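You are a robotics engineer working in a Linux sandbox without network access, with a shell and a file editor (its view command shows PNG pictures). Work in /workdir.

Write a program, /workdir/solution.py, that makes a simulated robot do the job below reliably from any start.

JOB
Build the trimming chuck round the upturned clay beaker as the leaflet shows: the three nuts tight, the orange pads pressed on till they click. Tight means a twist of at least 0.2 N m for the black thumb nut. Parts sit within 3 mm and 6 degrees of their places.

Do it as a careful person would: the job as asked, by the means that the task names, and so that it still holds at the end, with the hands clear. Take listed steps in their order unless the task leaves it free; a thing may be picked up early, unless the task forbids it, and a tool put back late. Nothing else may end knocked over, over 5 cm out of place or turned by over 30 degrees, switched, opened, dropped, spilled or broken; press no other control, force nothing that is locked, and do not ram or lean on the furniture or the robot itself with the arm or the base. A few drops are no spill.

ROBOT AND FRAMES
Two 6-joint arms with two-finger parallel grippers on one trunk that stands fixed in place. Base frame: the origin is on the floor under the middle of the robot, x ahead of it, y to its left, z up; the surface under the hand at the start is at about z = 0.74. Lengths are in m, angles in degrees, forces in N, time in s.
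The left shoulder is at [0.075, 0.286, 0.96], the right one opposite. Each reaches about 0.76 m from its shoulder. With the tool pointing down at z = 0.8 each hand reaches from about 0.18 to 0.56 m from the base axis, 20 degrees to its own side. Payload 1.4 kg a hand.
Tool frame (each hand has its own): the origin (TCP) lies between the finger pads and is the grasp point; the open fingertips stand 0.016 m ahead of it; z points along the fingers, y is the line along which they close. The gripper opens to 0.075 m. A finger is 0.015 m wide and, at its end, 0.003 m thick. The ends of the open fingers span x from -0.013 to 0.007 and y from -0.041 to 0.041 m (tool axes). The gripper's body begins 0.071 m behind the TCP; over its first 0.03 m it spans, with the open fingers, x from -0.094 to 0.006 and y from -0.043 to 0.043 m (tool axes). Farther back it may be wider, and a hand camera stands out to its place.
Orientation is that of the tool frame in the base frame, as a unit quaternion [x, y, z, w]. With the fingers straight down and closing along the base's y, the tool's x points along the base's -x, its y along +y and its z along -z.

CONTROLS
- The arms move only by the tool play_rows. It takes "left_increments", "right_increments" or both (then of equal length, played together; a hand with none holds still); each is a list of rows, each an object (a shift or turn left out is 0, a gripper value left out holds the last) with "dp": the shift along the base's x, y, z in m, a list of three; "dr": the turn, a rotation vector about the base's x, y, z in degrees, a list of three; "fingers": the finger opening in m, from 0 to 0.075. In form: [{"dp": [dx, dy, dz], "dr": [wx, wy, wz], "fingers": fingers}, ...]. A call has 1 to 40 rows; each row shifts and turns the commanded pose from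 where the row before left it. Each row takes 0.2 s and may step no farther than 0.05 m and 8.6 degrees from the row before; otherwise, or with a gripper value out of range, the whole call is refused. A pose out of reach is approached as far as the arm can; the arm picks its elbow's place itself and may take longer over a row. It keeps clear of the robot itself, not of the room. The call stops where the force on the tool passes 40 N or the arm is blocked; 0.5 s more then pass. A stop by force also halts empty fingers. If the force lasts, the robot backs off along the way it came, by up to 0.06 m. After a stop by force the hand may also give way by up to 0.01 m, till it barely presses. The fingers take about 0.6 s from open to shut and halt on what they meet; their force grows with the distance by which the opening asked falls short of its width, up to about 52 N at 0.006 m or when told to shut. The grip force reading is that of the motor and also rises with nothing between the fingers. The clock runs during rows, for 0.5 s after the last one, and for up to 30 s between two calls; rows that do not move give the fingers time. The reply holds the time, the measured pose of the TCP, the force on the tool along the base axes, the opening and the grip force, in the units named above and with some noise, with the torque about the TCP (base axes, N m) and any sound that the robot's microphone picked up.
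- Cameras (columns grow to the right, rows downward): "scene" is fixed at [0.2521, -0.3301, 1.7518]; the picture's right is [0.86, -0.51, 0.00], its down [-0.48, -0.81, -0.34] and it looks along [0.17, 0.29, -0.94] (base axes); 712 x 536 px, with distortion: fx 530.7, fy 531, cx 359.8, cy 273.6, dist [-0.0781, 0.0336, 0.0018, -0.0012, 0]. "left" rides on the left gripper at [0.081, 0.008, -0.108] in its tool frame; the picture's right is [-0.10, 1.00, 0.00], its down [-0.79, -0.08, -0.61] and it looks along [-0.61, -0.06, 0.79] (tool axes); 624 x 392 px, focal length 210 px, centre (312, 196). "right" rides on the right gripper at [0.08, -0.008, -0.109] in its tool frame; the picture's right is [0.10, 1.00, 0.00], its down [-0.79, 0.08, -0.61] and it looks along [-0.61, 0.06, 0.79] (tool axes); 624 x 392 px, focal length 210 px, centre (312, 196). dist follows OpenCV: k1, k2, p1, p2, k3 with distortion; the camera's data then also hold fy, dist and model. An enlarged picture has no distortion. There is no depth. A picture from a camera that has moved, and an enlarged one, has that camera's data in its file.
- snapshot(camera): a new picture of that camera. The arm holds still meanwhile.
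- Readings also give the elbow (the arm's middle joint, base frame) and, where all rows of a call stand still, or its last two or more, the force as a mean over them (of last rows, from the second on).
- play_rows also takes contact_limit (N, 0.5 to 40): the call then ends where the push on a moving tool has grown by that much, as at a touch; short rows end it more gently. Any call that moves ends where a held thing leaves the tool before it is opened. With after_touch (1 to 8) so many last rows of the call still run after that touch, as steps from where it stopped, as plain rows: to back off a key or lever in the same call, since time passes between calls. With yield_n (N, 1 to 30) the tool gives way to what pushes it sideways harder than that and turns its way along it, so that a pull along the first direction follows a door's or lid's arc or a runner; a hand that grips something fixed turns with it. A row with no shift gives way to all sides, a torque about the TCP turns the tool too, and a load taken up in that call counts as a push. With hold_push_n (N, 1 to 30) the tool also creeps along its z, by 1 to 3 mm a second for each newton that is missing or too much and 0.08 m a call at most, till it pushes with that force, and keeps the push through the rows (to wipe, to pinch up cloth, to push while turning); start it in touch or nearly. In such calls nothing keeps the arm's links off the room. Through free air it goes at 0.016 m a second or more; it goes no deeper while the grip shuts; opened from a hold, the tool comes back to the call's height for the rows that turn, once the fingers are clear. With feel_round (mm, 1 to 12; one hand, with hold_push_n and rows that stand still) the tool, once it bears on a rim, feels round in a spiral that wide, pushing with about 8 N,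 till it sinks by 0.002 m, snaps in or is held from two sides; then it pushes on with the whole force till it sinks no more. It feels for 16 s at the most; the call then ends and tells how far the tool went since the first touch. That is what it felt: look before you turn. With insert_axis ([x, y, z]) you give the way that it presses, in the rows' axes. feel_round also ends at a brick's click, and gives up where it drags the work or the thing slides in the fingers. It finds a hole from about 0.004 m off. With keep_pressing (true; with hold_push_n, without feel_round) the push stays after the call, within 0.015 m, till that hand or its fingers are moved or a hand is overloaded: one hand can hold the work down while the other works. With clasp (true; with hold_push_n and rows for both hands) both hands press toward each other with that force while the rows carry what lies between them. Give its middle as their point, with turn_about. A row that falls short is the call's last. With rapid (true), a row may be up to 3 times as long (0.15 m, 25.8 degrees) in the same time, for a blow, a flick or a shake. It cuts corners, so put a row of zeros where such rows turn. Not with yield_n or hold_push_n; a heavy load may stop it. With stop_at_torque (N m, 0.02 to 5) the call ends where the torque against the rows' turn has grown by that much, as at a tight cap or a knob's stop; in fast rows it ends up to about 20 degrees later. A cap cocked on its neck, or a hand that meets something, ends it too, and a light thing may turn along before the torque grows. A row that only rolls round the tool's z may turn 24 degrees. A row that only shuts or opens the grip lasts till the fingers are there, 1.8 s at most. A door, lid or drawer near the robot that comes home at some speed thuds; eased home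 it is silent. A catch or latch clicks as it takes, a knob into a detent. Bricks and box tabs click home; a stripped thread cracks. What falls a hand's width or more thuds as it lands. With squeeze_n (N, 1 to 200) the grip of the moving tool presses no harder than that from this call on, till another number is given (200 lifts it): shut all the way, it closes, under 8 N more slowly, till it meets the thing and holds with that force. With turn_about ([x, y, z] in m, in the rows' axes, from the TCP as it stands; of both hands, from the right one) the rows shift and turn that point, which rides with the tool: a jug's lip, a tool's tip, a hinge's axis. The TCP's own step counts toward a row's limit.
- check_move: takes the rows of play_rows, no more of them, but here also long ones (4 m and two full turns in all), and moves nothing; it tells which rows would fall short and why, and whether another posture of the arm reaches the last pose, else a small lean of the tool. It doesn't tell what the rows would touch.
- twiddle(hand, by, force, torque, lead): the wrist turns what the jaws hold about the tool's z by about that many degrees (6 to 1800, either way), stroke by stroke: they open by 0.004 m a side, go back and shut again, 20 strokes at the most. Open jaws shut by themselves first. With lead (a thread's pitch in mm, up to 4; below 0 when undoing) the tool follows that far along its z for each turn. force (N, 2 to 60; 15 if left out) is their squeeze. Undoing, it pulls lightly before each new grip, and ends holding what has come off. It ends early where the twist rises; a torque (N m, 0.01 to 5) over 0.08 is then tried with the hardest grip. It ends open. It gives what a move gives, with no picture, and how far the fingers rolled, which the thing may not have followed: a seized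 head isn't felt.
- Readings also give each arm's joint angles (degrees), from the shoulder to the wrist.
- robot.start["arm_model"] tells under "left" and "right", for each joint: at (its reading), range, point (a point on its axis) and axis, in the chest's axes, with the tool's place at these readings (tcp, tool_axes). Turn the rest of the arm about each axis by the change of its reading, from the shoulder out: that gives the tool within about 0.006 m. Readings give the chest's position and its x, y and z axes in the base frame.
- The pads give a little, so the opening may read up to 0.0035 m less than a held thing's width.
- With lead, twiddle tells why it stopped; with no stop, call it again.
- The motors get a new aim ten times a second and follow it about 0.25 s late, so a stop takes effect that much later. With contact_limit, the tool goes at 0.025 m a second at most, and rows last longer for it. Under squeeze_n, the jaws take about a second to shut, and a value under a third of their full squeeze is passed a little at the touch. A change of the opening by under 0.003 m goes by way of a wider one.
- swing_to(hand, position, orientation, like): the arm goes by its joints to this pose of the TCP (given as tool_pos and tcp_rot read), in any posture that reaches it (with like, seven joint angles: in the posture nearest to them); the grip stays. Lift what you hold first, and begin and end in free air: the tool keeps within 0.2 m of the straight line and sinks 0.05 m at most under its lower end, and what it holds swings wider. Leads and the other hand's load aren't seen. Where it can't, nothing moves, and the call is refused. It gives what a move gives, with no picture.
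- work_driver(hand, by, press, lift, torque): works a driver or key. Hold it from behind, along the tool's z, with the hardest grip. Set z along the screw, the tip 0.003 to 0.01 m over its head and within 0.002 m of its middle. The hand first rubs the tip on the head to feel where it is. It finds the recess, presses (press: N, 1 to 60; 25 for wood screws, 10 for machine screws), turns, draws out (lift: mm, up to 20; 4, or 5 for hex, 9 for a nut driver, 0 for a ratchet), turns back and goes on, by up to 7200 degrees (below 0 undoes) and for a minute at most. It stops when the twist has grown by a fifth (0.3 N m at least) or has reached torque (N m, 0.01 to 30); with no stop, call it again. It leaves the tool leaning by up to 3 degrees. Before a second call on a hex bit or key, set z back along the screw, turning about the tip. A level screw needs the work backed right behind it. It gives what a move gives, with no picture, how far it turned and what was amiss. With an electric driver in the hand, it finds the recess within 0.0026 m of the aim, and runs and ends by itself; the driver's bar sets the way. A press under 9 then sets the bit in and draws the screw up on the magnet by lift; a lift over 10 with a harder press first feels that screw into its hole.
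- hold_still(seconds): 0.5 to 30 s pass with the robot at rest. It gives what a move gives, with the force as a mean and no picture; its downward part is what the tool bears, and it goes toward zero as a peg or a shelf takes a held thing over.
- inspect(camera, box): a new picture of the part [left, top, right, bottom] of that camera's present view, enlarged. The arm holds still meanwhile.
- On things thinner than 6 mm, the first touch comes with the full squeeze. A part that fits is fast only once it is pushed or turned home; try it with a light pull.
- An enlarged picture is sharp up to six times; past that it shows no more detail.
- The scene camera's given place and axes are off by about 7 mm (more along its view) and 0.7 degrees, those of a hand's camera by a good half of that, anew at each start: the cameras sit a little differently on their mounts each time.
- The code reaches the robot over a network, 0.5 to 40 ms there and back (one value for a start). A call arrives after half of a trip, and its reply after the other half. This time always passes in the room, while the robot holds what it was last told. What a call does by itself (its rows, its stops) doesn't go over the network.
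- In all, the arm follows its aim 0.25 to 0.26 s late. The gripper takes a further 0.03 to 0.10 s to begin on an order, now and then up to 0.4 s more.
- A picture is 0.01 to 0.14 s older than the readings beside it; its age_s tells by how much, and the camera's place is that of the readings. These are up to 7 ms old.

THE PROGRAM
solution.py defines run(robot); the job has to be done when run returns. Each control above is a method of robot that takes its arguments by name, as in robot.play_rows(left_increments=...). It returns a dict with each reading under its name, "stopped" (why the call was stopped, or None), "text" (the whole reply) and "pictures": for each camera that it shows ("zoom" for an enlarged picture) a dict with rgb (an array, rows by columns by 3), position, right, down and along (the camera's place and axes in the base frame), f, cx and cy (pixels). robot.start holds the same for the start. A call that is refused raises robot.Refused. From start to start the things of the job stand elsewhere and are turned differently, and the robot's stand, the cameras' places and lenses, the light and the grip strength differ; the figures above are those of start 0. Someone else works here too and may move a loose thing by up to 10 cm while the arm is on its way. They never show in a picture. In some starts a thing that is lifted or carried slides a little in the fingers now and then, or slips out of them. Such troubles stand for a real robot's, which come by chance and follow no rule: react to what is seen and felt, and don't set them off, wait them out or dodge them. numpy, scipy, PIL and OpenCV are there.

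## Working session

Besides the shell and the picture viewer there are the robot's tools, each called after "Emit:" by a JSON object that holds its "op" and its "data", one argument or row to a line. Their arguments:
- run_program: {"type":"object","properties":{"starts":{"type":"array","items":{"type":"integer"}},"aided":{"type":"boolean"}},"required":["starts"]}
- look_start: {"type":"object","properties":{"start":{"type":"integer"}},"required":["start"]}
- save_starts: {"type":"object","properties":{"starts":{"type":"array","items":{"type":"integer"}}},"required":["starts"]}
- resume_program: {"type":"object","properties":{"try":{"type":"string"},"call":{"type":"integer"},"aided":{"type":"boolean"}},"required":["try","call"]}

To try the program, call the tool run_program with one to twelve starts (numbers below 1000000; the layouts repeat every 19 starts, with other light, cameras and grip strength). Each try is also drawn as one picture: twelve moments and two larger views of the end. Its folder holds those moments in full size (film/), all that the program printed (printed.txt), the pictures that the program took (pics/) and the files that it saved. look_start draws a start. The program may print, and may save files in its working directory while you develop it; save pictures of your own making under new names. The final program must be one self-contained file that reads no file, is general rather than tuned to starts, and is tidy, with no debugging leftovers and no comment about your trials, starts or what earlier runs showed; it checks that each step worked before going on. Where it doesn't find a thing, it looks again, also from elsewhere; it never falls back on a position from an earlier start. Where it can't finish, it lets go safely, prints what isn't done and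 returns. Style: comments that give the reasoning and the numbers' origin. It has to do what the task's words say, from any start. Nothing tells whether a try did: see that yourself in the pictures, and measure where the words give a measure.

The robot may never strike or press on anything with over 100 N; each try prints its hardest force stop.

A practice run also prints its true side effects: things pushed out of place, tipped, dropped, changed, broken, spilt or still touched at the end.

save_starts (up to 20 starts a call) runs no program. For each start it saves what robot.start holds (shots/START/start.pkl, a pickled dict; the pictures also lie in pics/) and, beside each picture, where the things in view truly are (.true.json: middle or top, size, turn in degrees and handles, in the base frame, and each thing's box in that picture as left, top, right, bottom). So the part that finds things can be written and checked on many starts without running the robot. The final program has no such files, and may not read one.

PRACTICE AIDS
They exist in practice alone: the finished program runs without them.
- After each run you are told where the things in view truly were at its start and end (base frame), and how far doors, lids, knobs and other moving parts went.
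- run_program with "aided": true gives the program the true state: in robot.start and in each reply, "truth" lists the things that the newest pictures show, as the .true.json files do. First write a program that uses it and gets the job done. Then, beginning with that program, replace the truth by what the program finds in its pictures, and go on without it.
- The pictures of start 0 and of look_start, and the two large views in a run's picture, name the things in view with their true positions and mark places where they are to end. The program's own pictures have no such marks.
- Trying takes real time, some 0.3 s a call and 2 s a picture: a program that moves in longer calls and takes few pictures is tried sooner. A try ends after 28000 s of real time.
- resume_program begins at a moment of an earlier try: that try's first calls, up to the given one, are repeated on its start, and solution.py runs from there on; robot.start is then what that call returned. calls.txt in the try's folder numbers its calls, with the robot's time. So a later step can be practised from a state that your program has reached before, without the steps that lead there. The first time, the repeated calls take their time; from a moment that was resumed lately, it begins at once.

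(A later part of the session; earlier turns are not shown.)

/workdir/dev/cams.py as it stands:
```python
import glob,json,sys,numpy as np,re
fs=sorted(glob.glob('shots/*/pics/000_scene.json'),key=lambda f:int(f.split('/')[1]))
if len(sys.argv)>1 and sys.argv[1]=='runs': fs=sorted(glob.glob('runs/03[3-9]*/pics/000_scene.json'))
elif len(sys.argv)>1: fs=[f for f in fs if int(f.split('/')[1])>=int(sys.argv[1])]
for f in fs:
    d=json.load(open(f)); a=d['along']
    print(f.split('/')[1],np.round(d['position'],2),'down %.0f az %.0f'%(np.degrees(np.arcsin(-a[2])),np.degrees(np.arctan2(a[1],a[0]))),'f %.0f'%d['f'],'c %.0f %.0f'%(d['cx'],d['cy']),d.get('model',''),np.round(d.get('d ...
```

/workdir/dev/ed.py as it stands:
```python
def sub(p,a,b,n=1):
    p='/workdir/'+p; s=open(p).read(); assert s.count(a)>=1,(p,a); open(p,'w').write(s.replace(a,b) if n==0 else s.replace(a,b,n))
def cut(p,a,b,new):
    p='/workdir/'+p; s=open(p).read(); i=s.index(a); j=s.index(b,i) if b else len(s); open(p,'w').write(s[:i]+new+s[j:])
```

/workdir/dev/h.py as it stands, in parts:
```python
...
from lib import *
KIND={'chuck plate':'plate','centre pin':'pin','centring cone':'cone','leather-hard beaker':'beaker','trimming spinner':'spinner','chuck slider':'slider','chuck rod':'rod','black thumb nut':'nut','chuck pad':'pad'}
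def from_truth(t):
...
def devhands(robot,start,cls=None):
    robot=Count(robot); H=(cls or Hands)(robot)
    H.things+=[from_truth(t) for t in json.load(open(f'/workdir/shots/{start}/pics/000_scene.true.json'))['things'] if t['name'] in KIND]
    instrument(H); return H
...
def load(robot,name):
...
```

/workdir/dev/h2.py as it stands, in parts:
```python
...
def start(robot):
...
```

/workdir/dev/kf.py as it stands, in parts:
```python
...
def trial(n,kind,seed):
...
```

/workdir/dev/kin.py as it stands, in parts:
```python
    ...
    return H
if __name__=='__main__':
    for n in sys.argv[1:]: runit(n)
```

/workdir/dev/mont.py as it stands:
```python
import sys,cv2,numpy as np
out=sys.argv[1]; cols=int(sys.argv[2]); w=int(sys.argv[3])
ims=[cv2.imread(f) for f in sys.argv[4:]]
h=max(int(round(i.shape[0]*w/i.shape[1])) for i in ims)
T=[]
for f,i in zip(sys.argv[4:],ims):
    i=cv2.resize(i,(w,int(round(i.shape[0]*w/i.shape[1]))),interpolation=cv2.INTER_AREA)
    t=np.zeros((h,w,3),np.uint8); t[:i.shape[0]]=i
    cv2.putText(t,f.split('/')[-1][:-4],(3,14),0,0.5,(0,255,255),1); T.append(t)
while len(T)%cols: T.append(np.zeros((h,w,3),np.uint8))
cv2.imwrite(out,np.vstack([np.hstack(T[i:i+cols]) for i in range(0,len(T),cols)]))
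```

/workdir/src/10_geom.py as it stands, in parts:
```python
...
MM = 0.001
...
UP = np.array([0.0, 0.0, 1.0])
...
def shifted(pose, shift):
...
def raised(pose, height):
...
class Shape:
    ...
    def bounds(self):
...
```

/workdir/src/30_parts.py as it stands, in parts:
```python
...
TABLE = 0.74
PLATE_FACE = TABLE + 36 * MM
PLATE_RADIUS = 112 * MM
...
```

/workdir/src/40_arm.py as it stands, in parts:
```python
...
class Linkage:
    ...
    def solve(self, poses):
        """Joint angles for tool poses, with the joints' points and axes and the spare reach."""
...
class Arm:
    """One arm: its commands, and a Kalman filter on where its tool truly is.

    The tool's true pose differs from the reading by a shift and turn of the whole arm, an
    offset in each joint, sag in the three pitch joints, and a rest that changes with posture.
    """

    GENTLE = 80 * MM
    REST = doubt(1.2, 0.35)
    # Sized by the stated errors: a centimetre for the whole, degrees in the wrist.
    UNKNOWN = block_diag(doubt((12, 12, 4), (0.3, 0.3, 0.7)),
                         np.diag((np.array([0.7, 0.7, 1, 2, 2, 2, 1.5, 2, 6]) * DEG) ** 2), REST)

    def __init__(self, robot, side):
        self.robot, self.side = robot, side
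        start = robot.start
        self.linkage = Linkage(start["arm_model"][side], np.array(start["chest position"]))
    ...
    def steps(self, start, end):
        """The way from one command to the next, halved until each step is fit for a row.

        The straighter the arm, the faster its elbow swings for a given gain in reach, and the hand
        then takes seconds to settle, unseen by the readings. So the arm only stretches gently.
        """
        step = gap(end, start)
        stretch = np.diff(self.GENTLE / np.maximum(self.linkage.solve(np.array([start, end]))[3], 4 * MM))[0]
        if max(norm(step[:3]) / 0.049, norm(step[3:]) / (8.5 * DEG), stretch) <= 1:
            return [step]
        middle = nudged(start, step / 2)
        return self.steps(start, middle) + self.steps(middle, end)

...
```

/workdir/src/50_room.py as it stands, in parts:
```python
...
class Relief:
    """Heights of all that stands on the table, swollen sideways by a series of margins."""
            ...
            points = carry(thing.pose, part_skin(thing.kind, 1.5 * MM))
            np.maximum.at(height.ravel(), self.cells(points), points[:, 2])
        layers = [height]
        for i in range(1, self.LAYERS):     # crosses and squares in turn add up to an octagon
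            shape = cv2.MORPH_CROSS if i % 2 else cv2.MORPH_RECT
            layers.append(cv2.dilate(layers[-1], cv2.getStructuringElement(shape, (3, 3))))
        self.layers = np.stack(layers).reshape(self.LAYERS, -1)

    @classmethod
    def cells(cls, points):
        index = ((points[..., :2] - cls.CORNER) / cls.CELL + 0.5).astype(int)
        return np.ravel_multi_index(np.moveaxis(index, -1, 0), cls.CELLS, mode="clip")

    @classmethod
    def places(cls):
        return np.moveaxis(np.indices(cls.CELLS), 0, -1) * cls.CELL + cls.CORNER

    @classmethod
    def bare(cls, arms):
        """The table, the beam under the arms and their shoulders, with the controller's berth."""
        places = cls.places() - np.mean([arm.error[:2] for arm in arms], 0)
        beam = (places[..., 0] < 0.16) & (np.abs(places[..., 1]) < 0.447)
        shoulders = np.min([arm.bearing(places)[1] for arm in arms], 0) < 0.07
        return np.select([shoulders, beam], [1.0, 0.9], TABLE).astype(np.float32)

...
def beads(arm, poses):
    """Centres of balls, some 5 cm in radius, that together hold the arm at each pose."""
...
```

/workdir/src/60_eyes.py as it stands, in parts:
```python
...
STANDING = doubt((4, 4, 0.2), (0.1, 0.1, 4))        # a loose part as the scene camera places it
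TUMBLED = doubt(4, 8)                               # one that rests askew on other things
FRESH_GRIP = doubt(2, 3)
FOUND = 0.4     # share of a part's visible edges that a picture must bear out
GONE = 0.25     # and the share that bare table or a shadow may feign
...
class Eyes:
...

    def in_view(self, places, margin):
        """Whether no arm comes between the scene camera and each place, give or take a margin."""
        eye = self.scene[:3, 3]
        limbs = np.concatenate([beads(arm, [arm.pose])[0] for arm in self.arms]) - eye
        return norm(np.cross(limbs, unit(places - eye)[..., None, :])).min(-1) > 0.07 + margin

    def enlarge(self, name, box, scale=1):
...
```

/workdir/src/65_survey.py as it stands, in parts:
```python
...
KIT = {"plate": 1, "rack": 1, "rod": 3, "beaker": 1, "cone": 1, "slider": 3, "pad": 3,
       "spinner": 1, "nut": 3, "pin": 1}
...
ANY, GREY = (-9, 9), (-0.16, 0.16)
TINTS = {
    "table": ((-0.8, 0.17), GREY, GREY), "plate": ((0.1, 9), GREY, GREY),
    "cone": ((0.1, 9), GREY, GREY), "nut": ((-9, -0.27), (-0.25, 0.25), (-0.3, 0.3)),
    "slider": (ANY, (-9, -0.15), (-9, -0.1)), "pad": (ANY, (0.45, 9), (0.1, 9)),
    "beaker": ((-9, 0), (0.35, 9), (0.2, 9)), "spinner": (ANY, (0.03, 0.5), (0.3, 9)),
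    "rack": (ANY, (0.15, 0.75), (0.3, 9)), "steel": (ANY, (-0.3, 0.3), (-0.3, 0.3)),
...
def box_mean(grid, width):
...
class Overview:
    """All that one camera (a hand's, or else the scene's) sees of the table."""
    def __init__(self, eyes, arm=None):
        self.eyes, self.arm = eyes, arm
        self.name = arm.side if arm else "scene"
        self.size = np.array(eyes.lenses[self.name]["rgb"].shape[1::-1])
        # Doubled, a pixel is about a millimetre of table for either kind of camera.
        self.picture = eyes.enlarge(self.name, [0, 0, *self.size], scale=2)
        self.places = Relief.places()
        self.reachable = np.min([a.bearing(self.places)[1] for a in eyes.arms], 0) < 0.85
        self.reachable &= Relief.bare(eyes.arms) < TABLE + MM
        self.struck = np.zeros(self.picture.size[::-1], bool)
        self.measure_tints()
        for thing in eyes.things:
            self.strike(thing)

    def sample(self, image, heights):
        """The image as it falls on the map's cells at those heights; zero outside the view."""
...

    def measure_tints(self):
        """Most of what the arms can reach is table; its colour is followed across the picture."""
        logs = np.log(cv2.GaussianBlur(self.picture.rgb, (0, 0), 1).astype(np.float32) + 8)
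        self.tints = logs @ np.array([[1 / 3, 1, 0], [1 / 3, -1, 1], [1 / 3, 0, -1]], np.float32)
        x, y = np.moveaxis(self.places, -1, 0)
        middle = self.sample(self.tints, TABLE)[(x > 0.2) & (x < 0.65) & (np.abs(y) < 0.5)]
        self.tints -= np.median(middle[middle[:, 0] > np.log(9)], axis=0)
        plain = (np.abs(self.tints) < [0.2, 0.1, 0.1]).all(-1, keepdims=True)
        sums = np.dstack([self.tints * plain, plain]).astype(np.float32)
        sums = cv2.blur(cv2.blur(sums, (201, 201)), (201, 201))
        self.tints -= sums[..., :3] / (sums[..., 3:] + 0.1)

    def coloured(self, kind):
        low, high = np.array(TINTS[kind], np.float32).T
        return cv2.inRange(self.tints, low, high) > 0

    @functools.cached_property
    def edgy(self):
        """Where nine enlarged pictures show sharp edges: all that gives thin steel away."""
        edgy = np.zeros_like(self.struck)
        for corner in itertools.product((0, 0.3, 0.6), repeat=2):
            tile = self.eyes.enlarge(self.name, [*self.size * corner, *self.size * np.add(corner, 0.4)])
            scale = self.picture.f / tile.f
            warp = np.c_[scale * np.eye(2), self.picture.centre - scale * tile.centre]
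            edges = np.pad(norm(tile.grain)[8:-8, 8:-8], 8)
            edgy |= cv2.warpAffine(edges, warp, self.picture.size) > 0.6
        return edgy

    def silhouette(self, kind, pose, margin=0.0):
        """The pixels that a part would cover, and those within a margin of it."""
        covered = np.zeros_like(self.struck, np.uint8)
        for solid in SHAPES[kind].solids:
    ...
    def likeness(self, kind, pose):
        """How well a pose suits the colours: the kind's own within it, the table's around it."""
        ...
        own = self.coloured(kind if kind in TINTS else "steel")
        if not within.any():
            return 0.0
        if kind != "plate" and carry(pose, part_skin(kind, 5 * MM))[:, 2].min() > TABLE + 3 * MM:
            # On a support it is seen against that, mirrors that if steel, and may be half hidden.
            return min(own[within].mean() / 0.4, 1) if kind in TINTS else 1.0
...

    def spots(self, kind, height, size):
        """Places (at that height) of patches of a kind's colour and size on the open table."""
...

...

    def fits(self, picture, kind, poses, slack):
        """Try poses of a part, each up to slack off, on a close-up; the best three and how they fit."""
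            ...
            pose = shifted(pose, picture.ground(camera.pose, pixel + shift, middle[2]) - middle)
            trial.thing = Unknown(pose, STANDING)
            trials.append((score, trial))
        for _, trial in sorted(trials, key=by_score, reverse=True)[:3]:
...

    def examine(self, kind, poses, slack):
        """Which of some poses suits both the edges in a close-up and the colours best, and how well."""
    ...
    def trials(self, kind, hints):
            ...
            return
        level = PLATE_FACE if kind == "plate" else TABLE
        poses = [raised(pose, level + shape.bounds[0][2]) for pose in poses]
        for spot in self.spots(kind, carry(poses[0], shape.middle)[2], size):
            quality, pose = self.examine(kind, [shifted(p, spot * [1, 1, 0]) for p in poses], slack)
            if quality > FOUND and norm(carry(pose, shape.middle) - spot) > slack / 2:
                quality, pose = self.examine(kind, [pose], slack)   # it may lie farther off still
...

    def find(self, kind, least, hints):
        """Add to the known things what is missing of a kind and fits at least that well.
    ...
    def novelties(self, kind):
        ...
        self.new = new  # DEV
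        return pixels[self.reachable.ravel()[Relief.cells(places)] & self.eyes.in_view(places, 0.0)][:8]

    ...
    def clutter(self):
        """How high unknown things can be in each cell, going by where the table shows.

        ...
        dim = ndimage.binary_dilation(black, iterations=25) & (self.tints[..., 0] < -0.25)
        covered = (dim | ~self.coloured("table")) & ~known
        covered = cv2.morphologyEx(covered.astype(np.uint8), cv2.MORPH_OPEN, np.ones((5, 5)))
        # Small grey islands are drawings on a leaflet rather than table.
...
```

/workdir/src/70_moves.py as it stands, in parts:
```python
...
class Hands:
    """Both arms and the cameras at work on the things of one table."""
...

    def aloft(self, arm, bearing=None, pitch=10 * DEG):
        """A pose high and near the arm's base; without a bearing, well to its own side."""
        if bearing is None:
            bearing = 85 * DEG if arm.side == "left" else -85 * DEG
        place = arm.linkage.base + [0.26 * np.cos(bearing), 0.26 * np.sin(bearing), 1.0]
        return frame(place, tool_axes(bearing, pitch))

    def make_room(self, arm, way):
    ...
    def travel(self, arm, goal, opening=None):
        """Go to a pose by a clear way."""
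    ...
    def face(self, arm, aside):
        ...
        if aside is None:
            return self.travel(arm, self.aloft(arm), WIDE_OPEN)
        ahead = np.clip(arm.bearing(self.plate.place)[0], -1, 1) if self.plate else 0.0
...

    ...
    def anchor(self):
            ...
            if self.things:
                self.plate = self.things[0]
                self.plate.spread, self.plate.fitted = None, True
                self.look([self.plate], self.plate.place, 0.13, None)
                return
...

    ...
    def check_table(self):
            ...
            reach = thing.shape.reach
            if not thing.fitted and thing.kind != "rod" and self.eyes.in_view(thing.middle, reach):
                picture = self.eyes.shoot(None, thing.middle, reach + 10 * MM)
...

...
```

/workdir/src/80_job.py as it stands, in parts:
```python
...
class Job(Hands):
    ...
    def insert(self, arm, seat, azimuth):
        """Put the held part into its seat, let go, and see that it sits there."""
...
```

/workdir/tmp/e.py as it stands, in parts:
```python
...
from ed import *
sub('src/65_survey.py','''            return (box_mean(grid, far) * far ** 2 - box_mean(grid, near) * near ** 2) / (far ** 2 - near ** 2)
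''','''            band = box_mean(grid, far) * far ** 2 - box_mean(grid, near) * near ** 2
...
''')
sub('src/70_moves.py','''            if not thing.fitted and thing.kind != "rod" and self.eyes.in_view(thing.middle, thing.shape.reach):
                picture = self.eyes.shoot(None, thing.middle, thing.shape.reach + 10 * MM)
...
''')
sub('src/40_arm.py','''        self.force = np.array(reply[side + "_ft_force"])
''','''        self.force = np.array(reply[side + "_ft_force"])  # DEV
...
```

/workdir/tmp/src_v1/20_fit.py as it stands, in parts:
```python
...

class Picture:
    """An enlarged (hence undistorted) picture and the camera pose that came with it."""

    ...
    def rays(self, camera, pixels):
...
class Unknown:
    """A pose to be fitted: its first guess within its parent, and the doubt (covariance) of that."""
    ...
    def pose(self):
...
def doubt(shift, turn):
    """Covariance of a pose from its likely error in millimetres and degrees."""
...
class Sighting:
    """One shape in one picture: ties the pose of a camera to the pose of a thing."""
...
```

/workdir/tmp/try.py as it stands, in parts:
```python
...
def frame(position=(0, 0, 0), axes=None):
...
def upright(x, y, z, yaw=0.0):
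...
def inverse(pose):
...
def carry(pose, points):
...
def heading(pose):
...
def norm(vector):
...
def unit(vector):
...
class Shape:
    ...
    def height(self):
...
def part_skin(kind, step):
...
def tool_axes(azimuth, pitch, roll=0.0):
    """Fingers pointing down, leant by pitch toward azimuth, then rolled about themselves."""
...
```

```bash
cd /workdir; python - <<'E'
import sys; sys.path.insert(0,'dev')
from ed import *
sub('src/40_arm.py','''    GENTLE = 80 * MM
''','')
sub('src/40_arm.py','''        The straighter the arm, the faster its elbow swings for a given gain in reach, and the hand
        then takes seconds to settle, unseen by the readings. So the arm only stretches gently.
        """
        step = gap(end, start)
        stretch = np.diff(self.GENTLE / np.maximum(self.linkage.solve(np.array([start, end]))[3], 4 * MM))[0]
        if max(norm(step[:3]) / 0.049, norm(step[3:]) / (8.5 * DEG), stretch) <= 1:
''','''        The straighter the arm, the faster its elbow swings for a given gain in reach, and the hand
        can then take seconds to settle, unseen by the readings. So the last of the reach is used
        up gently: at 10 mm to spare the elbow opens by under a degree a row.
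        """
        step = gap(end, start)
        before, after = 0.16 / np.maximum(self.linkage.solve(np.array([start, end]))[3], 5 * MM)
        if max(norm(step[:3]) / 0.049, norm(step[3:]) / (8.5 * DEG), after - before) <= 1:
''')
E
python dev/cams.py | awk '$0 ~ /down (1|2|3|4|5|6[0-4])[0-9]? /' ; ls shots | tr '\n' ' '; python dev/mont.py tmp/m.jpg 2 712 shots/135/pics/000_scene.png shots/166/pics/000_scene.png shots/168/pics/000_scene.png shots/175/pics/000_scene.png runs/037_start50/pics/000_scene.png; ls runs/037_start50/pics | head -30
```

```text
50 [0.04 0.69 1.1 ] down 16 az -57 f 644 c 360 274 radial [-0.08  0.03]
135 [0.19 0.56 1.48] down 46 az -63 f 538 c 360 274 radial [-0.08  0.03]
166 [ 0.28 -0.72  1.53] down 45 az 69 f 583 c 360 274 radial [-0.08  0.03]
168 [ 0.13 -0.76  1.57] down 51 az 68 f 496 c 360 274 radial [-0.08  0.03]
175 [0.22 0.46 1.69] down 51 az -68 f 526 c 360 274 radial [-0.08  0.03]
0 1 10 100 101 102 103 104 105 106 107 108 109 11 110 111 112 113 114 115 116 117 118 119 12 120 121 122 123 124 125 126 127 128 129 13 130 131 132 133 134 135 136 137 138 139 14 140 141 142 143 144 145 146 147 148 149 15 150 151 152 153 154 155 156 157 158 159 16 160 161 162 163 164 165 166 167 168 169 17 170 171 172 173 174 175 176 177 178 18 2 3 4 5 50 6 7 8 9 000_left.json
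000_left.png
000_right.json
000_right.png
000_scene.json
000_scene.png
004_zoom.json
004_zoom.png
005_zoom.json
005_zoom.png
006_zoom.json
006_zoom.png
007_zoom.json
007_zoom.png
009_zoom.json
009_zoom.png
010_zoom.json
010_zoom.png
011_zoom.json
011_zoom.png
015_zoom.json
015_zoom.png
016_zoom.json
016_zoom.png
017_zoom.json
017_zoom.png
018_zoom.json
018_zoom.png
022_zoom.json
022_zoom.png
```

View /workdir/tmp/m.jpg

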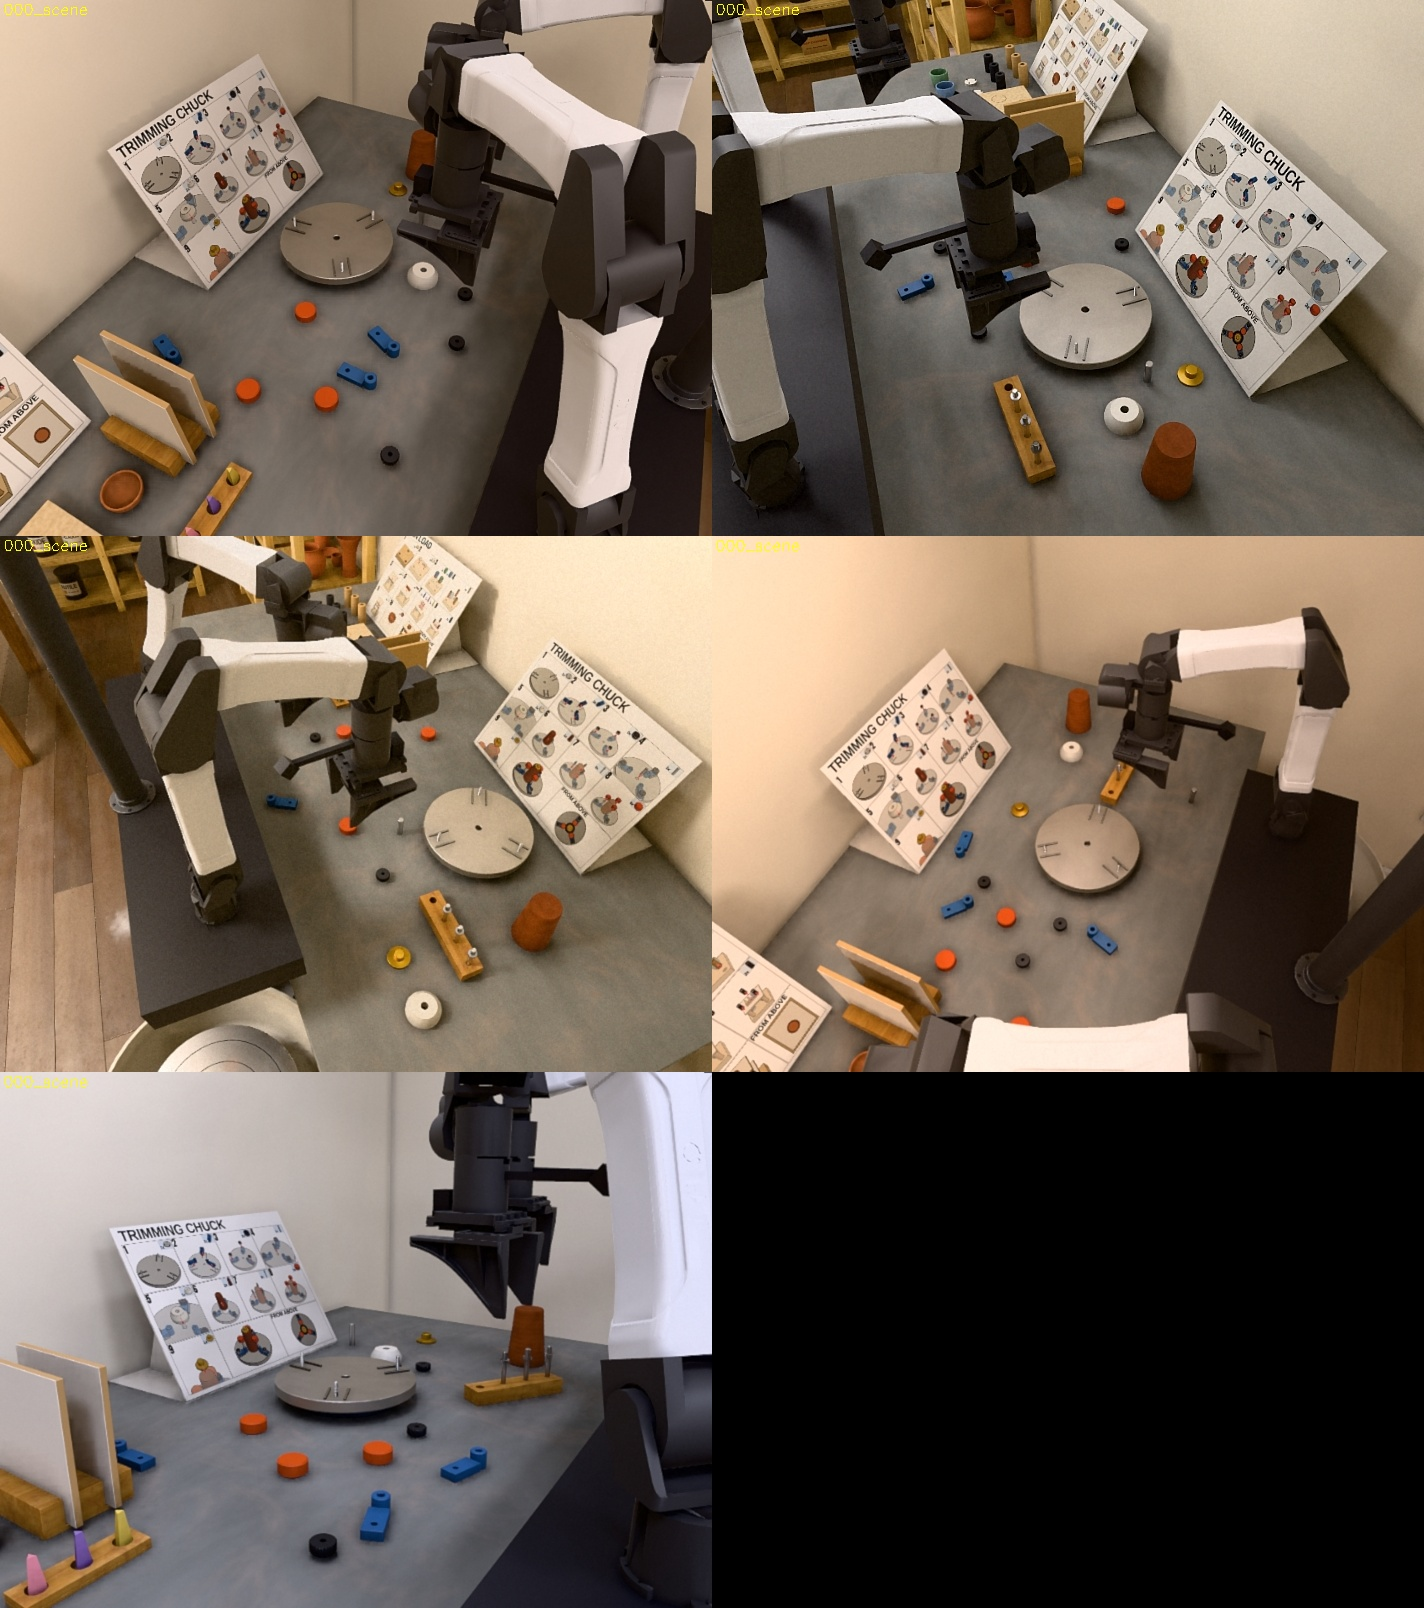

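```bash
cd /workdir; python dev/mont.py tmp/m.jpg 2 640 runs/037_start50/pics/004_zoom.png runs/037_start50/pics/009_zoom.png runs/037_start50/pics/015_zoom.png runs/037_start50/pics/000_right.png; cat dev/sv.py | head -60; cat dev/lib.py; cat runs/037_start50/calls.txt | head -30
```

```text
from h import *
def survey_data(i):
    f=sorted(glob.glob(f'/workdir/runs/*_start{i}/survey.pkl'))[-1]
    return pickle.load(open(f,'rb'))
class Fake:
    """robot stand-in that serves enlarged scene pictures from saved tiles"""
    def __init__(s,i):
        s.start,s.out=survey_data(i); s.tiles=s.out[0][0]; s.truth=s.out[0][2]; s.n=0
    def inspect(s,camera,box):
        s.n+=1
        L=s.start['pictures']['scene']; H_,W=L['rgb'].shape[:2]; c=np.array([L['cx'],L['cy']]); b=np.array(box,float)
        und=lambda p:cv2.undistortPoints(np.array([[p]],float),np.array([[L['f'],0,c[0]],[0,L['f'],c[1]],[0,0,1]]),np.array(L['dist']))[0,0]
        mid=und((b[:2]+b[2:])/2); z=W/(b[2]-b[0])
        if z==1: return {'pictures':{'zoom':s.tiles[0]}}
        if abs(z-2.5)<0.02:
            return {'pictures':{'zoom':min(s.tiles[1:],key=lambda t:norm((np.array([W,H_])/2-[t['cx'],t['cy']])/t['f']-mid))}}
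        f=L['f']*z; cc=np.array([W,H_])/2-mid*f; rgb=np.zeros((H_,W,3),np.uint8)
        for t in [s.tiles[0]]+sorted(s.tiles[1:],key=lambda t:-norm((np.array([W,H_])/2-[t['cx'],t['cy']])/t['f']-mid)):
            k=f/t['f']; A=np.c_[k*np.eye(2),cc-0.5-k*(np.array([t['cx'],t['cy']])-0.5)]
            m=np.zeros(t['rgb'].shape[:2],np.uint8); m[3:-3,3:-3]=1; m=cv2.warpAffine(m,A,(W,H_))>0
            rgb[m]=cv2.warpAffine(t['rgb'],A,(W,H_),flags=cv2.INTER_CUBIC)[m]
        return {'pictures':{'zoom':{**s.tiles[0],'rgb':rgb,'f':f,'cx':cc[0],'cy':cc[1]}}}
import glob,pickle,json,sys,traceback
for _f in sorted(glob.glob('/workdir/src/*.py')): exec(compile(open(_f).read(),_f,'exec'))
np.set_printoptions(precision=2,suppress=True,linewidth=170)
def loadpic(path):
    d=json.load(open(path.replace('.png','.json'))); d['rgb']=cv2.imread(path)[...,::-1]; return Picture(d)
def draw(sightings,scale=1,img=None):
    p=sightings[0].picture
    im=cv2.resize(p.rgb[...,::-1],None,fx=scale,fy=scale,interpolation=cv2.INTER_CUBIC) if img is None else img
    for s in sightings:
        s.search(4)
        if not s.count: continue
        miss,tr=s.misses(1.0)
        for q,m,t in zip(s.pixels,miss,tr):
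            c=(0,255,0) if abs(m)<1.5 and t>0.02 else (255,0,255)
            x,y=((q+0.5)*scale-0.5).round().astype(int)
            im[y:y+1+(scale>1),x:x+1+(scale>1)]=c
    return im
def tile(ims,cols,path):
    h=max(i.shape[0] for i in ims); w=max(i.shape[1] for i in ims)
    T=[np.pad(i,((0,h-i.shape[0]),(0,w-i.shape[1]),(0,0))) for i in ims]
    while len(T)%cols: T.append(np.zeros((h,w,3),np.uint8))
    cv2.imwrite(path,np.vstack([np.hstack(T[i:i+cols]) for i in range(0,len(T),cols)]))
def show6(v): return np.r_[v[:3]*1000,v[3:]/DEG].round(2)
1 5.2 s play_rows
2 9.0 s play_rows
3 9.0 s inspect
4 9.4 s inspect
5 9.9 s inspect
6 10.3 s inspect
7 10.8 s inspect
8 11.2 s inspect
9 11.6 s inspect
10 15.4 s play_rows
11 18.7 s play_rows
12 18.8 s inspect
13 19.0 s inspect
14 19.5 s inspect
15 19.9 s inspect
16 22.4 s play_rows
17 24.6 s play_rows
18 24.6 s inspect
19 24.9 s inspect
20 25.3 s inspect
21 28.0 s play_rows
22 30.4 s play_rows
23 30.4 s inspect
24 30.6 s inspect
25 31.1 s inspect
26 31.5 s inspect
27 32.0 s inspect
28 32.4 s inspect
29 32.8 s inspect
30 34.1 s play_rows
```

View /workdir/tmp/m.jpg

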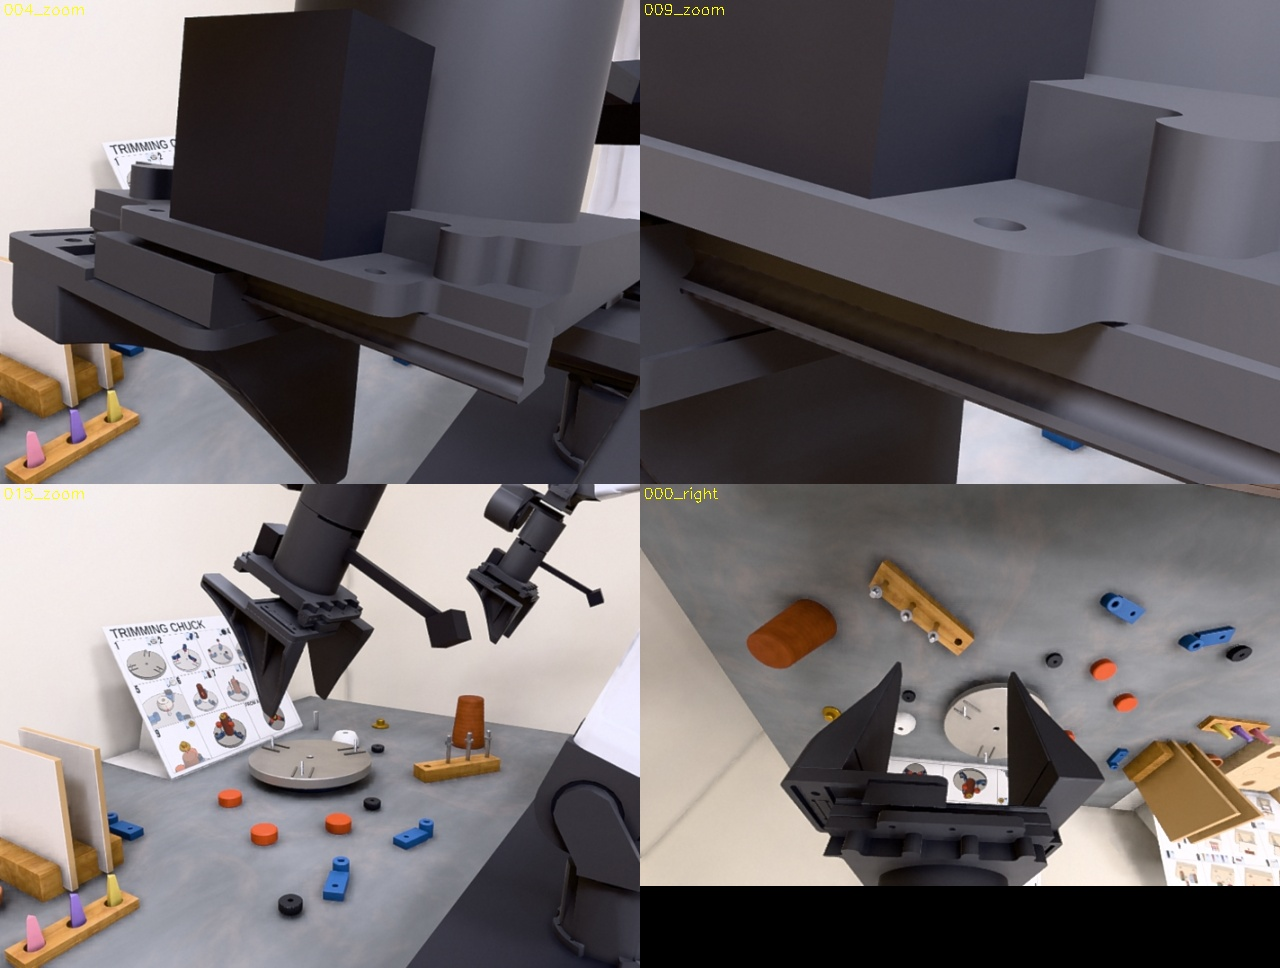

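```bash
cd /workdir; cp -r src tmp/src_ctx10_start; python - <<'E'
import sys; sys.path.insert(0,'dev')
from ed import *
# grain as a function
sub('src/20_fit.py','''    @functools.cached_property
    def grain(self):
        """Which way edges run; doubled angles count alike from either side and cancel clutter."""
        dx, dy = (cv2.Sobel(self.tone, cv2.CV_32F, *d, scale=1 / 8) for d in ((1, 0), (0, 1)))
        xx, xy, yy = (dx * dx).sum(2), (dx * dy).sum(2), (dy * dy).sum(2)
        grain = np.dstack([xx - yy, 2 * xy]) / (xx + yy + (2 * Sighting.FAINT) ** 2)[..., None]
        return 2 * cv2.GaussianBlur(grain, (0, 0), 2)   # an edge two pixels off still counts
''','''    @functools.cached_property
    def grain(self):
        return grain_of(self.tone)
''')
sub('src/20_fit.py','''class Picture:
''','''def grain_of(tone):
    """Which way edges run; doubled angles count alike from either side and cancel clutter."""
    dx, dy = (cv2.Sobel(tone, cv2.CV_32F, *d, scale=1 / 8) for d in ((1, 0), (0, 1)))
    xx, xy, yy = (dx * dx).sum(2), (dx * dy).sum(2), (dy * dy).sum(2)
    grain = np.dstack([xx - yy, 2 * xy]) / (xx + yy + (2 * Sighting.FAINT) ** 2)[..., None]
    return 2 * cv2.GaussianBlur(grain, (0, 0), 2)   # an edge two pixels off still counts


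class Picture:
''')
sub('src/65_survey.py','''    "table": ((-0.8, 0.17), GREY, GREY), "plate": ((0.1, 9), GREY, GREY),
    "cone": ((0.1, 9), GREY, GREY), "nut": ((-9, -0.27), (-0.25, 0.25), (-0.3, 0.3)),
''','''    "table": ((-0.8, 0.17), GREY, GREY), "cone": ((0.1, 9), GREY, GREY),
    "nut": ((-9, -0.27), (-0.25, 0.25), (-0.3, 0.3)),
''')
sub('src/65_survey.py','''        if not within.any():
            return 0.0
        if kind != "plate" and carry(pose, part_skin(kind, 5 * MM))[:, 2].min() > TABLE + 3 * MM:
''','''        if not within.any():
            return 0.0
        if kind == "plate" or carry(pose, part_skin(kind, 5 * MM))[:, 2].min() > TABLE + 3 * MM:
''')
cut('src/65_survey.py','    def spots(self','    def fits(self','''    def patches(self, kind, height, size):
        """How clearly each cell (at that height) tops a patch of a kind's colour and size on open table."""
        def around(grid):
            near, far = span + 16 * MM, span + 50 * MM
            band = box_mean(grid, far) * far ** 2 - box_mean(grid, near) * near ** 2
            return band / (far ** 2 - near ** 2)

        span = size.max()
        own = self.sample((self.coloured(kind) if kind in TINTS else self.edgy) & ~self.struck, height)
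        plain = around(self.sample(self.coloured("table") | self.struck, height))
        patch = (box_mean(box_mean(own, span), span / 2) - around(own)) * span / size.min()
        peaks = (patch > 0.2) & (patch == ndimage.maximum_filter(patch, int(span / Relief.CELL) + 3))
        return np.where(peaks & (plain > 0.35), patch * plain ** 2, 0)

    def rims(self):
        """How clearly edges run round each cell as the plate's rim does; its face may match the table."""
        grain = grain_of(self.sample(self.picture.tone, PLATE_FACE))
        x, y = np.mgrid[-65:66, -65:66] * Relief.CELL
        ring = np.exp(-((np.hypot(x, y) - PLATE_RADIUS) / (4 * MM)) ** 2 + 2j * np.arctan2(x, y))
        return cv2.filter2D(grain[..., 0], -1, ring.real) + cv2.filter2D(grain[..., 1], -1, ring.imag)

    def spots(self, kind, height, size):
        """The likeliest places for the middle of a part, which is at that height."""
        score = (self.rims() if kind == "plate" else self.patches(kind, height, size)) * self.reachable
        spots = []
        while score.max() > 0 and len(spots) < 2 * KIT[kind] + 8:
            place = self.places.reshape(-1, 2)[score.argmax()]
            spots.append(np.r_[place, height])
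            score[norm(self.places - place) < size.max() / 2] = 0
        return spots

''')
sub('src/65_survey.py','''            trial.thing = Unknown(pose, STANDING)
''','''            trial.thing = Unknown(pose, AFLOAT if kind == "plate" else STANDING)
''')
sub('src/60_eyes.py','''FRESH_GRIP = doubt(2, 3)
''','''AFLOAT = doubt((30, 30, 15), (0.7, 0.7, 4))         # the plate, before any camera is tied to it
FRESH_GRIP = doubt(2, 3)
''')
sub('src/60_eyes.py','''    def in_view(self, places, margin):
        """Whether no arm comes between the scene camera and each place, give or take a margin."""
        eye = self.scene[:3, 3]
        limbs = np.concatenate([beads(arm, [arm.pose])[0] for arm in self.arms]) - eye
        return norm(np.cross(limbs, unit(places - eye)[..., None, :])).min(-1) > 0.07 + margin
''','''    def view_past(self, arm, pose, places):
        """How far (m) the scene camera's line of sight to each place passes by an arm at a pose."""
        eye = self.scene[:3, 3]
        return norm(np.cross(beads(arm, [pose])[0] - eye, unit(places - eye)[..., None, :])).min(-1) - 0.055

    def in_view(self, places, margin):
        """Whether no arm comes between the scene camera and each place, give or take a margin."""
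        return np.min([self.view_past(arm, arm.pose, places) for arm in self.arms], 0) > margin
''')
sub('src/65_survey.py','self.eyes.in_view(places, 0.0)','self.eyes.in_view(places, 15 * MM)')
sub('src/70_moves.py','self.eyes.in_view(thing.middle, reach)','self.eyes.in_view(thing.middle, reach + 15 * MM)')
sub('src/65_survey.py','''        self.struck = np.zeros(self.picture.size[::-1], bool)
        self.measure_tints()
''','''        self.struck = np.zeros(self.picture.size[::-1], bool)
        self.veiled = self.struck.copy() if arm else self.veil()
        self.measure_tints()
''')
sub('src/65_survey.py','''    def measure_tints(self):
''','''    def veil(self):
        """The pixels in which the scene camera has an arm before it, whose grey could pass for table."""
        pixels = np.dstack(np.meshgrid(*(np.arange(4, length, 8) for length in self.picture.size)))
        clear = self.eyes.in_view(self.eyes.scene[:3, 3] + self.picture.rays(self.eyes.scene, pixels), 0.0)
        return cv2.resize(clear.astype(np.uint8), self.picture.size) == 0

    def measure_tints(self):
''')
sub('src/65_survey.py','''        x, y = np.moveaxis(self.places, -1, 0)
        middle = self.sample(self.tints, TABLE)[(x > 0.2) & (x < 0.65) & (np.abs(y) < 0.5)]
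        self.tints -= np.median(middle[middle[:, 0] > np.log(9)], axis=0)
        plain = (np.abs(self.tints) < [0.2, 0.1, 0.1]).all(-1, keepdims=True)
''','''        middle = self.sample(self.tints * ~self.veiled[..., None], TABLE)[Relief.before_robot()]
        shown = middle[:, 0] > np.log(9)
        self.tints -= np.median(middle[shown], axis=0) if shown.any() else 0.0
        plain = (np.abs(self.tints) < [0.2, 0.1, 0.1]).all(-1, keepdims=True) & ~self.veiled[..., None]
''')
sub('src/65_survey.py','''        covered = (dim | ~self.coloured("table")) & ~known
''','''        covered = (dim | ~self.coloured("table")) & ~known | self.veiled
''')
sub('src/50_room.py','''    @classmethod
    def bare(cls, arms):
''','''    @classmethod
    def before_robot(cls):
        """The cells that both arms work over."""
        x, y = np.moveaxis(cls.places(), -1, 0)
        return (x > 0.2) & (x < 0.65) & (np.abs(y) < 0.5)

    @classmethod
    def bare(cls, arms):
''')
sub('src/70_moves.py','''    def aloft(self, arm, bearing=None, pitch=10 * DEG):
        """A pose high and near the arm's base; without a bearing, well to its own side."""
        if bearing is None:
            bearing = 85 * DEG if arm.side == "left" else -85 * DEG
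        place = arm.linkage.base + [0.26 * np.cos(bearing), 0.26 * np.sin(bearing), 1.0]
        return frame(place, tool_axes(bearing, pitch))
''','''    def aloft(self, arm, bearing, pitch=10 * DEG):
        """A pose high and near the arm's base."""
        place = arm.linkage.base + [0.26 * np.cos(bearing), 0.26 * np.sin(bearing), 1.0]
        return frame(place, tool_axes(bearing, pitch))

    def out_of_view(self, arm):
        """A pose aloft well to the arm's own side, unless that is where the scene camera is."""
        places = np.insert(Relief.places()[Relief.before_robot()][::97], 2, TABLE, 1)
        poses = [self.aloft(arm, bearing * DEG * (1 if arm.side == "left" else -1)) for bearing in (85, 45, 0)]
        return min(poses, key=lambda pose: round(5 * np.mean(self.eyes.view_past(arm, pose, places) < 0)))
''')
sub('src/70_moves.py','self.travel(arm, self.aloft(arm), WIDE_OPEN)','self.travel(arm, self.out_of_view(arm), WIDE_OPEN)')
sub('src/70_moves.py','''                self.plate = self.things[0]
                self.plate.spread, self.plate.fitted = None, True
''','''                # Where it seems too high or askew, that is the camera's error.
                plate = self.plate = self.things[0]
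                level = upright(*plate.place[:2], PLATE_FACE, heading(plate.pose))
                self.eyes.scene = level @ inverse(plate.pose) @ self.eyes.scene
                plate.pose, plate.spread, plate.fitted = level, None, True
''')
E
grep -n "aloft(" src/*.py dev/*.py
cat > dev/pl.py <<'E'
"""offline: plate search on the saved start pictures"""
from h import *
class Still:
    Refused=KeyError
    def __init__(s,i): s.start=pickle.load(open(f'/workdir/shots/{i}/start.pkl','rb'))
    def inspect(s,camera,box):
        L=s.start['pictures'][camera]; H_,W=L['rgb'].shape[:2]; c=np.array([L['cx'],L['cy']]); b=np.array(box,float)
        K=np.array([[L['f'],0,c[0]-.5],[0,L.get('fy',L['f']),c[1]-.5],[0,0,1]]); D=np.array(L.get('dist',[0]*5),float)
        mid=cv2.undistortPoints(((b[:2]+b[2:])/2)[None,None],K,D)[0,0]; f=L['f']*W/(b[2]-b[0]); cc=np.array([W,H_])/2-mid*f
        m=cv2.initUndistortRectifyMap(K,D,None,np.array([[f,0,cc[0]-.5],[0,f,cc[1]-.5],[0,0,1]]),(W,H_),cv2.CV_32FC1)
        return {'pictures':{'zoom':{**L,'rgb':cv2.remap(L['rgb'],*m,cv2.INTER_CUBIC),'f':f,'cx':cc[0],'cy':cc[1]}}}
if __name__=='__main__':
  for i in sys.argv[1:] or sorted(os.listdir('/workdir/shots'),key=int):
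    H=Hands(Still(i)); T=[from_truth(t) for t in json.load(open(f'/workdir/shots/{i}/pics/000_scene.true.json'))['things'] if t['name']=='chuck plate']
    v=Overview(H.eyes); sc=v.rims()*v.reachable; sp=v.spots('plate',PLATE_FACE,np.array([.224,.224]))
    v.find('plate',.4,[])
    ch=[round(float(a.bearing(H.out_of_view(a)[:3,3])[0]/DEG)) for a in H.arms]
    print(i,ch,[round(float(sc.ravel()[Relief.cells(p)])) for p in sp[:3]],[q for q,*_ in v.log[:3]],'spot',T and np.round((sp[0]-T[0].place)[:2]/MM),'fit',T and H.things and np.round((H.things[0].place-T[0].place)/MM),T and H.things and round(((heading(H.things[0].pose)-heading(T[0].pose))/DEG+60)%120-60,1),'veil %.2f'%v.sample(v.veiled,TABLE)[Relief.before_robot()].mean(),flush=True)
E
cd dev; time python pl.py 50 135 166 168 175 0 1 2 10
```

```text
src/70_moves.py:62:    def aloft(self, arm, bearing, pitch=10 * DEG):
src/70_moves.py:70:        poses = [self.aloft(arm, bearing * DEG * (1 if arm.side == "left" else -1)) for bearing in (85, 45, 0)]
src/70_moves.py:77:            self.travel(other, self.aloft(other, 40 * DEG if other.side == "left" else -40 * DEG))
src/70_moves.py:85:            middle = self.aloft(arm, arm.bearing(arm.pose[:3, 3])[0])
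src/70_moves.py:146:        self.travel(arm, self.aloft(arm, bearing, 30 * DEG), WIDE_OPEN)
50 [0, -85] [945, 509, 495] [] spot [-65.  88.] fit [] [] veil 0.05
135 [85, -85] [1100, 671, 648] [0.77] spot [6. 0.] fit [11. -8. -8.] -0.2 veil 0.25
166 [85, -85] [1080, 750, 579] [0.79] spot [6. 3.] fit [ 2. -6. 13.] 0.1 veil 0.47
168 [85, -85] [1493, 734, 711] [0.76] spot [-11. -23.] fit [ -2. -11. -15.] 1.2 veil 0.57
175 [85, -85] [1494, 683, 524] [0.76] spot [1. 1.] fit [ 3. -4. -6.] -0.5 veil 0.13
0 [85, -85] [1234, 818, 811] [0.57] spot [-3.  7.] fit [ -0.  10. -13.] -0.5 veil 0.44
1 [85, -85] [1592, 812, 596] [0.76] spot [-8. -3.] fit [-7. -2. -3.] -1.0 veil 0.01
2 [85, -85] [1508, 765, 684] [0.76] spot [-10.  -6.] fit [-5. -9. -8.] -0.7 veil 0.10
10 [85, -85] [835, 736, 707] [0.44] spot [-185. -540.] fit [25. -5. -0.] -2.3 veil 0.23
real	0m28.676s
user	0m27.489s
sys	0m0.865s
```

```bash
cd /workdir; python - <<'E'
import sys; sys.path.insert(0,'dev')
from ed import *
cut('src/65_survey.py','    def patches(self','    def fits(self','''    def peaks(self, score, height, spacing, count):
        """The best few cells within reach, each as its score and its place at that height."""
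        score, found = score * self.reachable, []
        while score.max() > 0 and len(found) < count:
            place = self.places.reshape(-1, 2)[score.argmax()]
            found.append((score.max(), np.r_[place, height]))
            score[norm(self.places - place) < spacing] = 0
        return found

    def patches(self, kind, height, size):
        """Places (at that height) of patches of a kind's colour and size on the open table."""
        def around(grid):
            near, far = span + 16 * MM, span + 50 * MM
            band = box_mean(grid, far) * far ** 2 - box_mean(grid, near) * near ** 2
            return band / (far ** 2 - near ** 2)

        span = size.max()
        own = self.sample((self.coloured(kind) if kind in TINTS else self.edgy) & ~self.struck, height)
        plain = around(self.sample(self.coloured("table") | self.struck, height))
        patch = (box_mean(box_mean(own, span), span / 2) - around(own)) * span / size.min()
        tops = (patch > 0.2) & (patch == ndimage.maximum_filter(patch, int(span / Relief.CELL) + 3))
        score = np.where(tops & (plain > 0.35), patch * plain ** 2, 0)
        return self.peaks(score, height, span / 2, 2 * KIT[kind] + 8)

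    def rims(self):
        """Places about which edges run round as the plate's rim does; its face may match the table.

        A camera that looks flat across the table and is a little off misjudges sizes by a tenth.
        Seeking at several heights makes up for that.
        """
        x, y = np.mgrid[-65:66, -65:66] * Relief.CELL
        ring = np.exp(-((np.hypot(x, y) - PLATE_RADIUS) / (4 * MM)) ** 2 + 2j * np.arctan2(x, y))
        found = []
        for height in PLATE_FACE + np.arange(-45, 46, 15) * MM:
            grain = grain_of(self.sample(self.picture.tone, height))
            score = cv2.filter2D(grain[..., 0], -1, ring.real) + cv2.filter2D(grain[..., 1], -1, ring.imag)
            found += self.peaks(score, height, PLATE_RADIUS, 2)
        return sorted(found, key=by_score, reverse=True)[:10]

''')
sub('src/65_survey.py','''        level = PLATE_FACE if kind == "plate" else TABLE
        poses = [raised(pose, level + shape.bounds[0][2]) for pose in poses]
        for spot in self.spots(kind, carry(poses[0], shape.middle)[2], size):
            quality, pose = self.examine(kind, [shifted(p, spot * [1, 1, 0]) for p in poses], slack)
''','''        over = -shape.bounds[0][2] if kind == "plate" else carry(poses[0], shape.middle)[2]
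        for _, spot in self.rims() if kind == "plate" else self.patches(kind, TABLE + over, size):
            quality, pose = self.examine(kind, [shifted(p, spot - over * UP) for p in poses], slack)
''')
E
sed -i 's/v=Overview(H.eyes); sc=.*/v=Overview(H.eyes); R=v.rims(); sp=[p for _,p in R]/; s/\[round(float(sc.ravel()\[Relief.cells(p)\])) for p in sp\[:3\]\]/[(round(float(s)),round((p[2]-PLATE_FACE)*1e3)) for s,p in R[:3]]/' dev/pl.py; grep -n "class Shape" -A25 src/30_parts.py src/10_geom.py | head -60; grep -n "def resting" -A8 src/*.py; cd dev;  time python pl.py 50 135 166 168 175 0 1 2 10
```

```text
src/10_geom.py:131:class Shape:
src/10_geom.py-132-    """A part as its visible edges and the convex solids that it is made of.
src/10_geom.py-133-
src/10_geom.py-134-    The builders take millimetres and an optional place within the part.
src/10_geom.py-135-    """
src/10_geom.py-136-
src/10_geom.py-137-    def __init__(self):
src/10_geom.py-138-        self.circles, self.flanks, self.lines, self.solids = [], [], [], []
src/10_geom.py-139-
src/10_geom.py-140-    def turned(self, profile, rims, at=np.eye(4)):
src/10_geom.py-141-        """A body of revolution from (radius, height) pairs; rims index its sharp ones."""
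src/10_geom.py-142-        profile = np.array(profile, float) * MM
src/10_geom.py-143-        self.circles += [(at, *profile[i]) for i in rims]
src/10_geom.py-144-        for low, high in zip(profile, profile[1:]):
src/10_geom.py-145-            if high[1] > low[1]:
src/10_geom.py-146-                self.solids.append(Convex(carry(at, np.r_[ring(*low, 24), ring(*high, 24)])))
src/10_geom.py-147-            if high[1] - low[1] > 2.4 * MM:
src/10_geom.py-148-                self.flanks.append((at, *low, *high))
src/10_geom.py-149-        return self
src/10_geom.py-150-
src/10_geom.py-151-    def hole(self, radius, height, at=np.eye(4)):
src/10_geom.py-152-        self.circles.append((at, radius * MM, height * MM))
src/10_geom.py-153-        return self
src/10_geom.py-154-
src/10_geom.py-155-    def block(self, xs, ys, zs, at=np.eye(4)):
src/10_geom.py-156-        points = corners(xs, ys, zs) * MM
src/30_parts.py:163:def resting(kind, axes):
src/30_parts.py-164-    """The pose of a part that is turned that way and rests on a level, its middle over the origin."""
src/30_parts.py-165-    shape = SHAPES[kind]
src/30_parts.py-166-    return frame([*-(axes @ shape.middle)[:2], -(shape.points @ axes[2]).min()], axes)
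src/30_parts.py-167-
src/30_parts.py-168-
src/30_parts.py-169-def tool_axes(azimuth, pitch, roll=0.0):
src/30_parts.py-170-    """Fingers pointing down, leant by pitch toward azimuth, then rolled about themselves."""
src/30_parts.py-171-    return rot(UP * azimuth) @ rot([0, -pitch, 0]) @ np.diag([-1.0, 1, -1]) @ rot(UP * roll)
50 [0, -85] [(1121, -30), (1096, -45), (1060, -15)] [0.58] spot [-27.  30.] fit [  4. -10. -20.] 0.3 veil 0.05
135 [85, -85] [(1100, 0), (1093, 15), (1060, 45)] [0.77] spot [6. 0.] fit [11. -8. -8.] -0.2 veil 0.25
166 [85, -85] [(1253, 30), (1220, 15), (1208, 45)] [0.8] spot [ -4. -23.] fit [ 2. -6. 13.] 0.1 veil 0.47
168 [85, -85] [(1513, -15), (1493, 0), (1403, 15)] [0.76] spot [ -3. -13.] fit [ -2. -11. -15.] 1.2 veil 0.57
175 [85, -85] [(1507, 15), (1494, 0), (1451, 30)] [0.76] spot [-3. 11.] fit [ 3. -5. -6.] -0.5 veil 0.13
0 [85, -85] [(1234, 0), (1232, -15), (1184, 15)] [0.58] spot [-3.  7.] fit [ -0.  10. -12.] -0.5 veil 0.44
1 [85, -85] [(1604, 15), (1595, 30), (1592, 0)] [0.77] spot [-12.  -7.] fit [-7. -2. -3.] -1.0 veil 0.01
2 [85, -85] [(1508, 0), (1483, 15), (1447, -15)] [0.76] spot [-10.  -6.] fit [-5. -9. -8.] -0.7 veil 0.10
10 [85, -85] [(889, 45), (871, 30), (862, 15)] [0.49] spot [-197. -492.] fit [14. -7. 18.] -0.4 veil 0.23
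real	0m37.521s
user	0m37.132s
sys	0m0.929s
```

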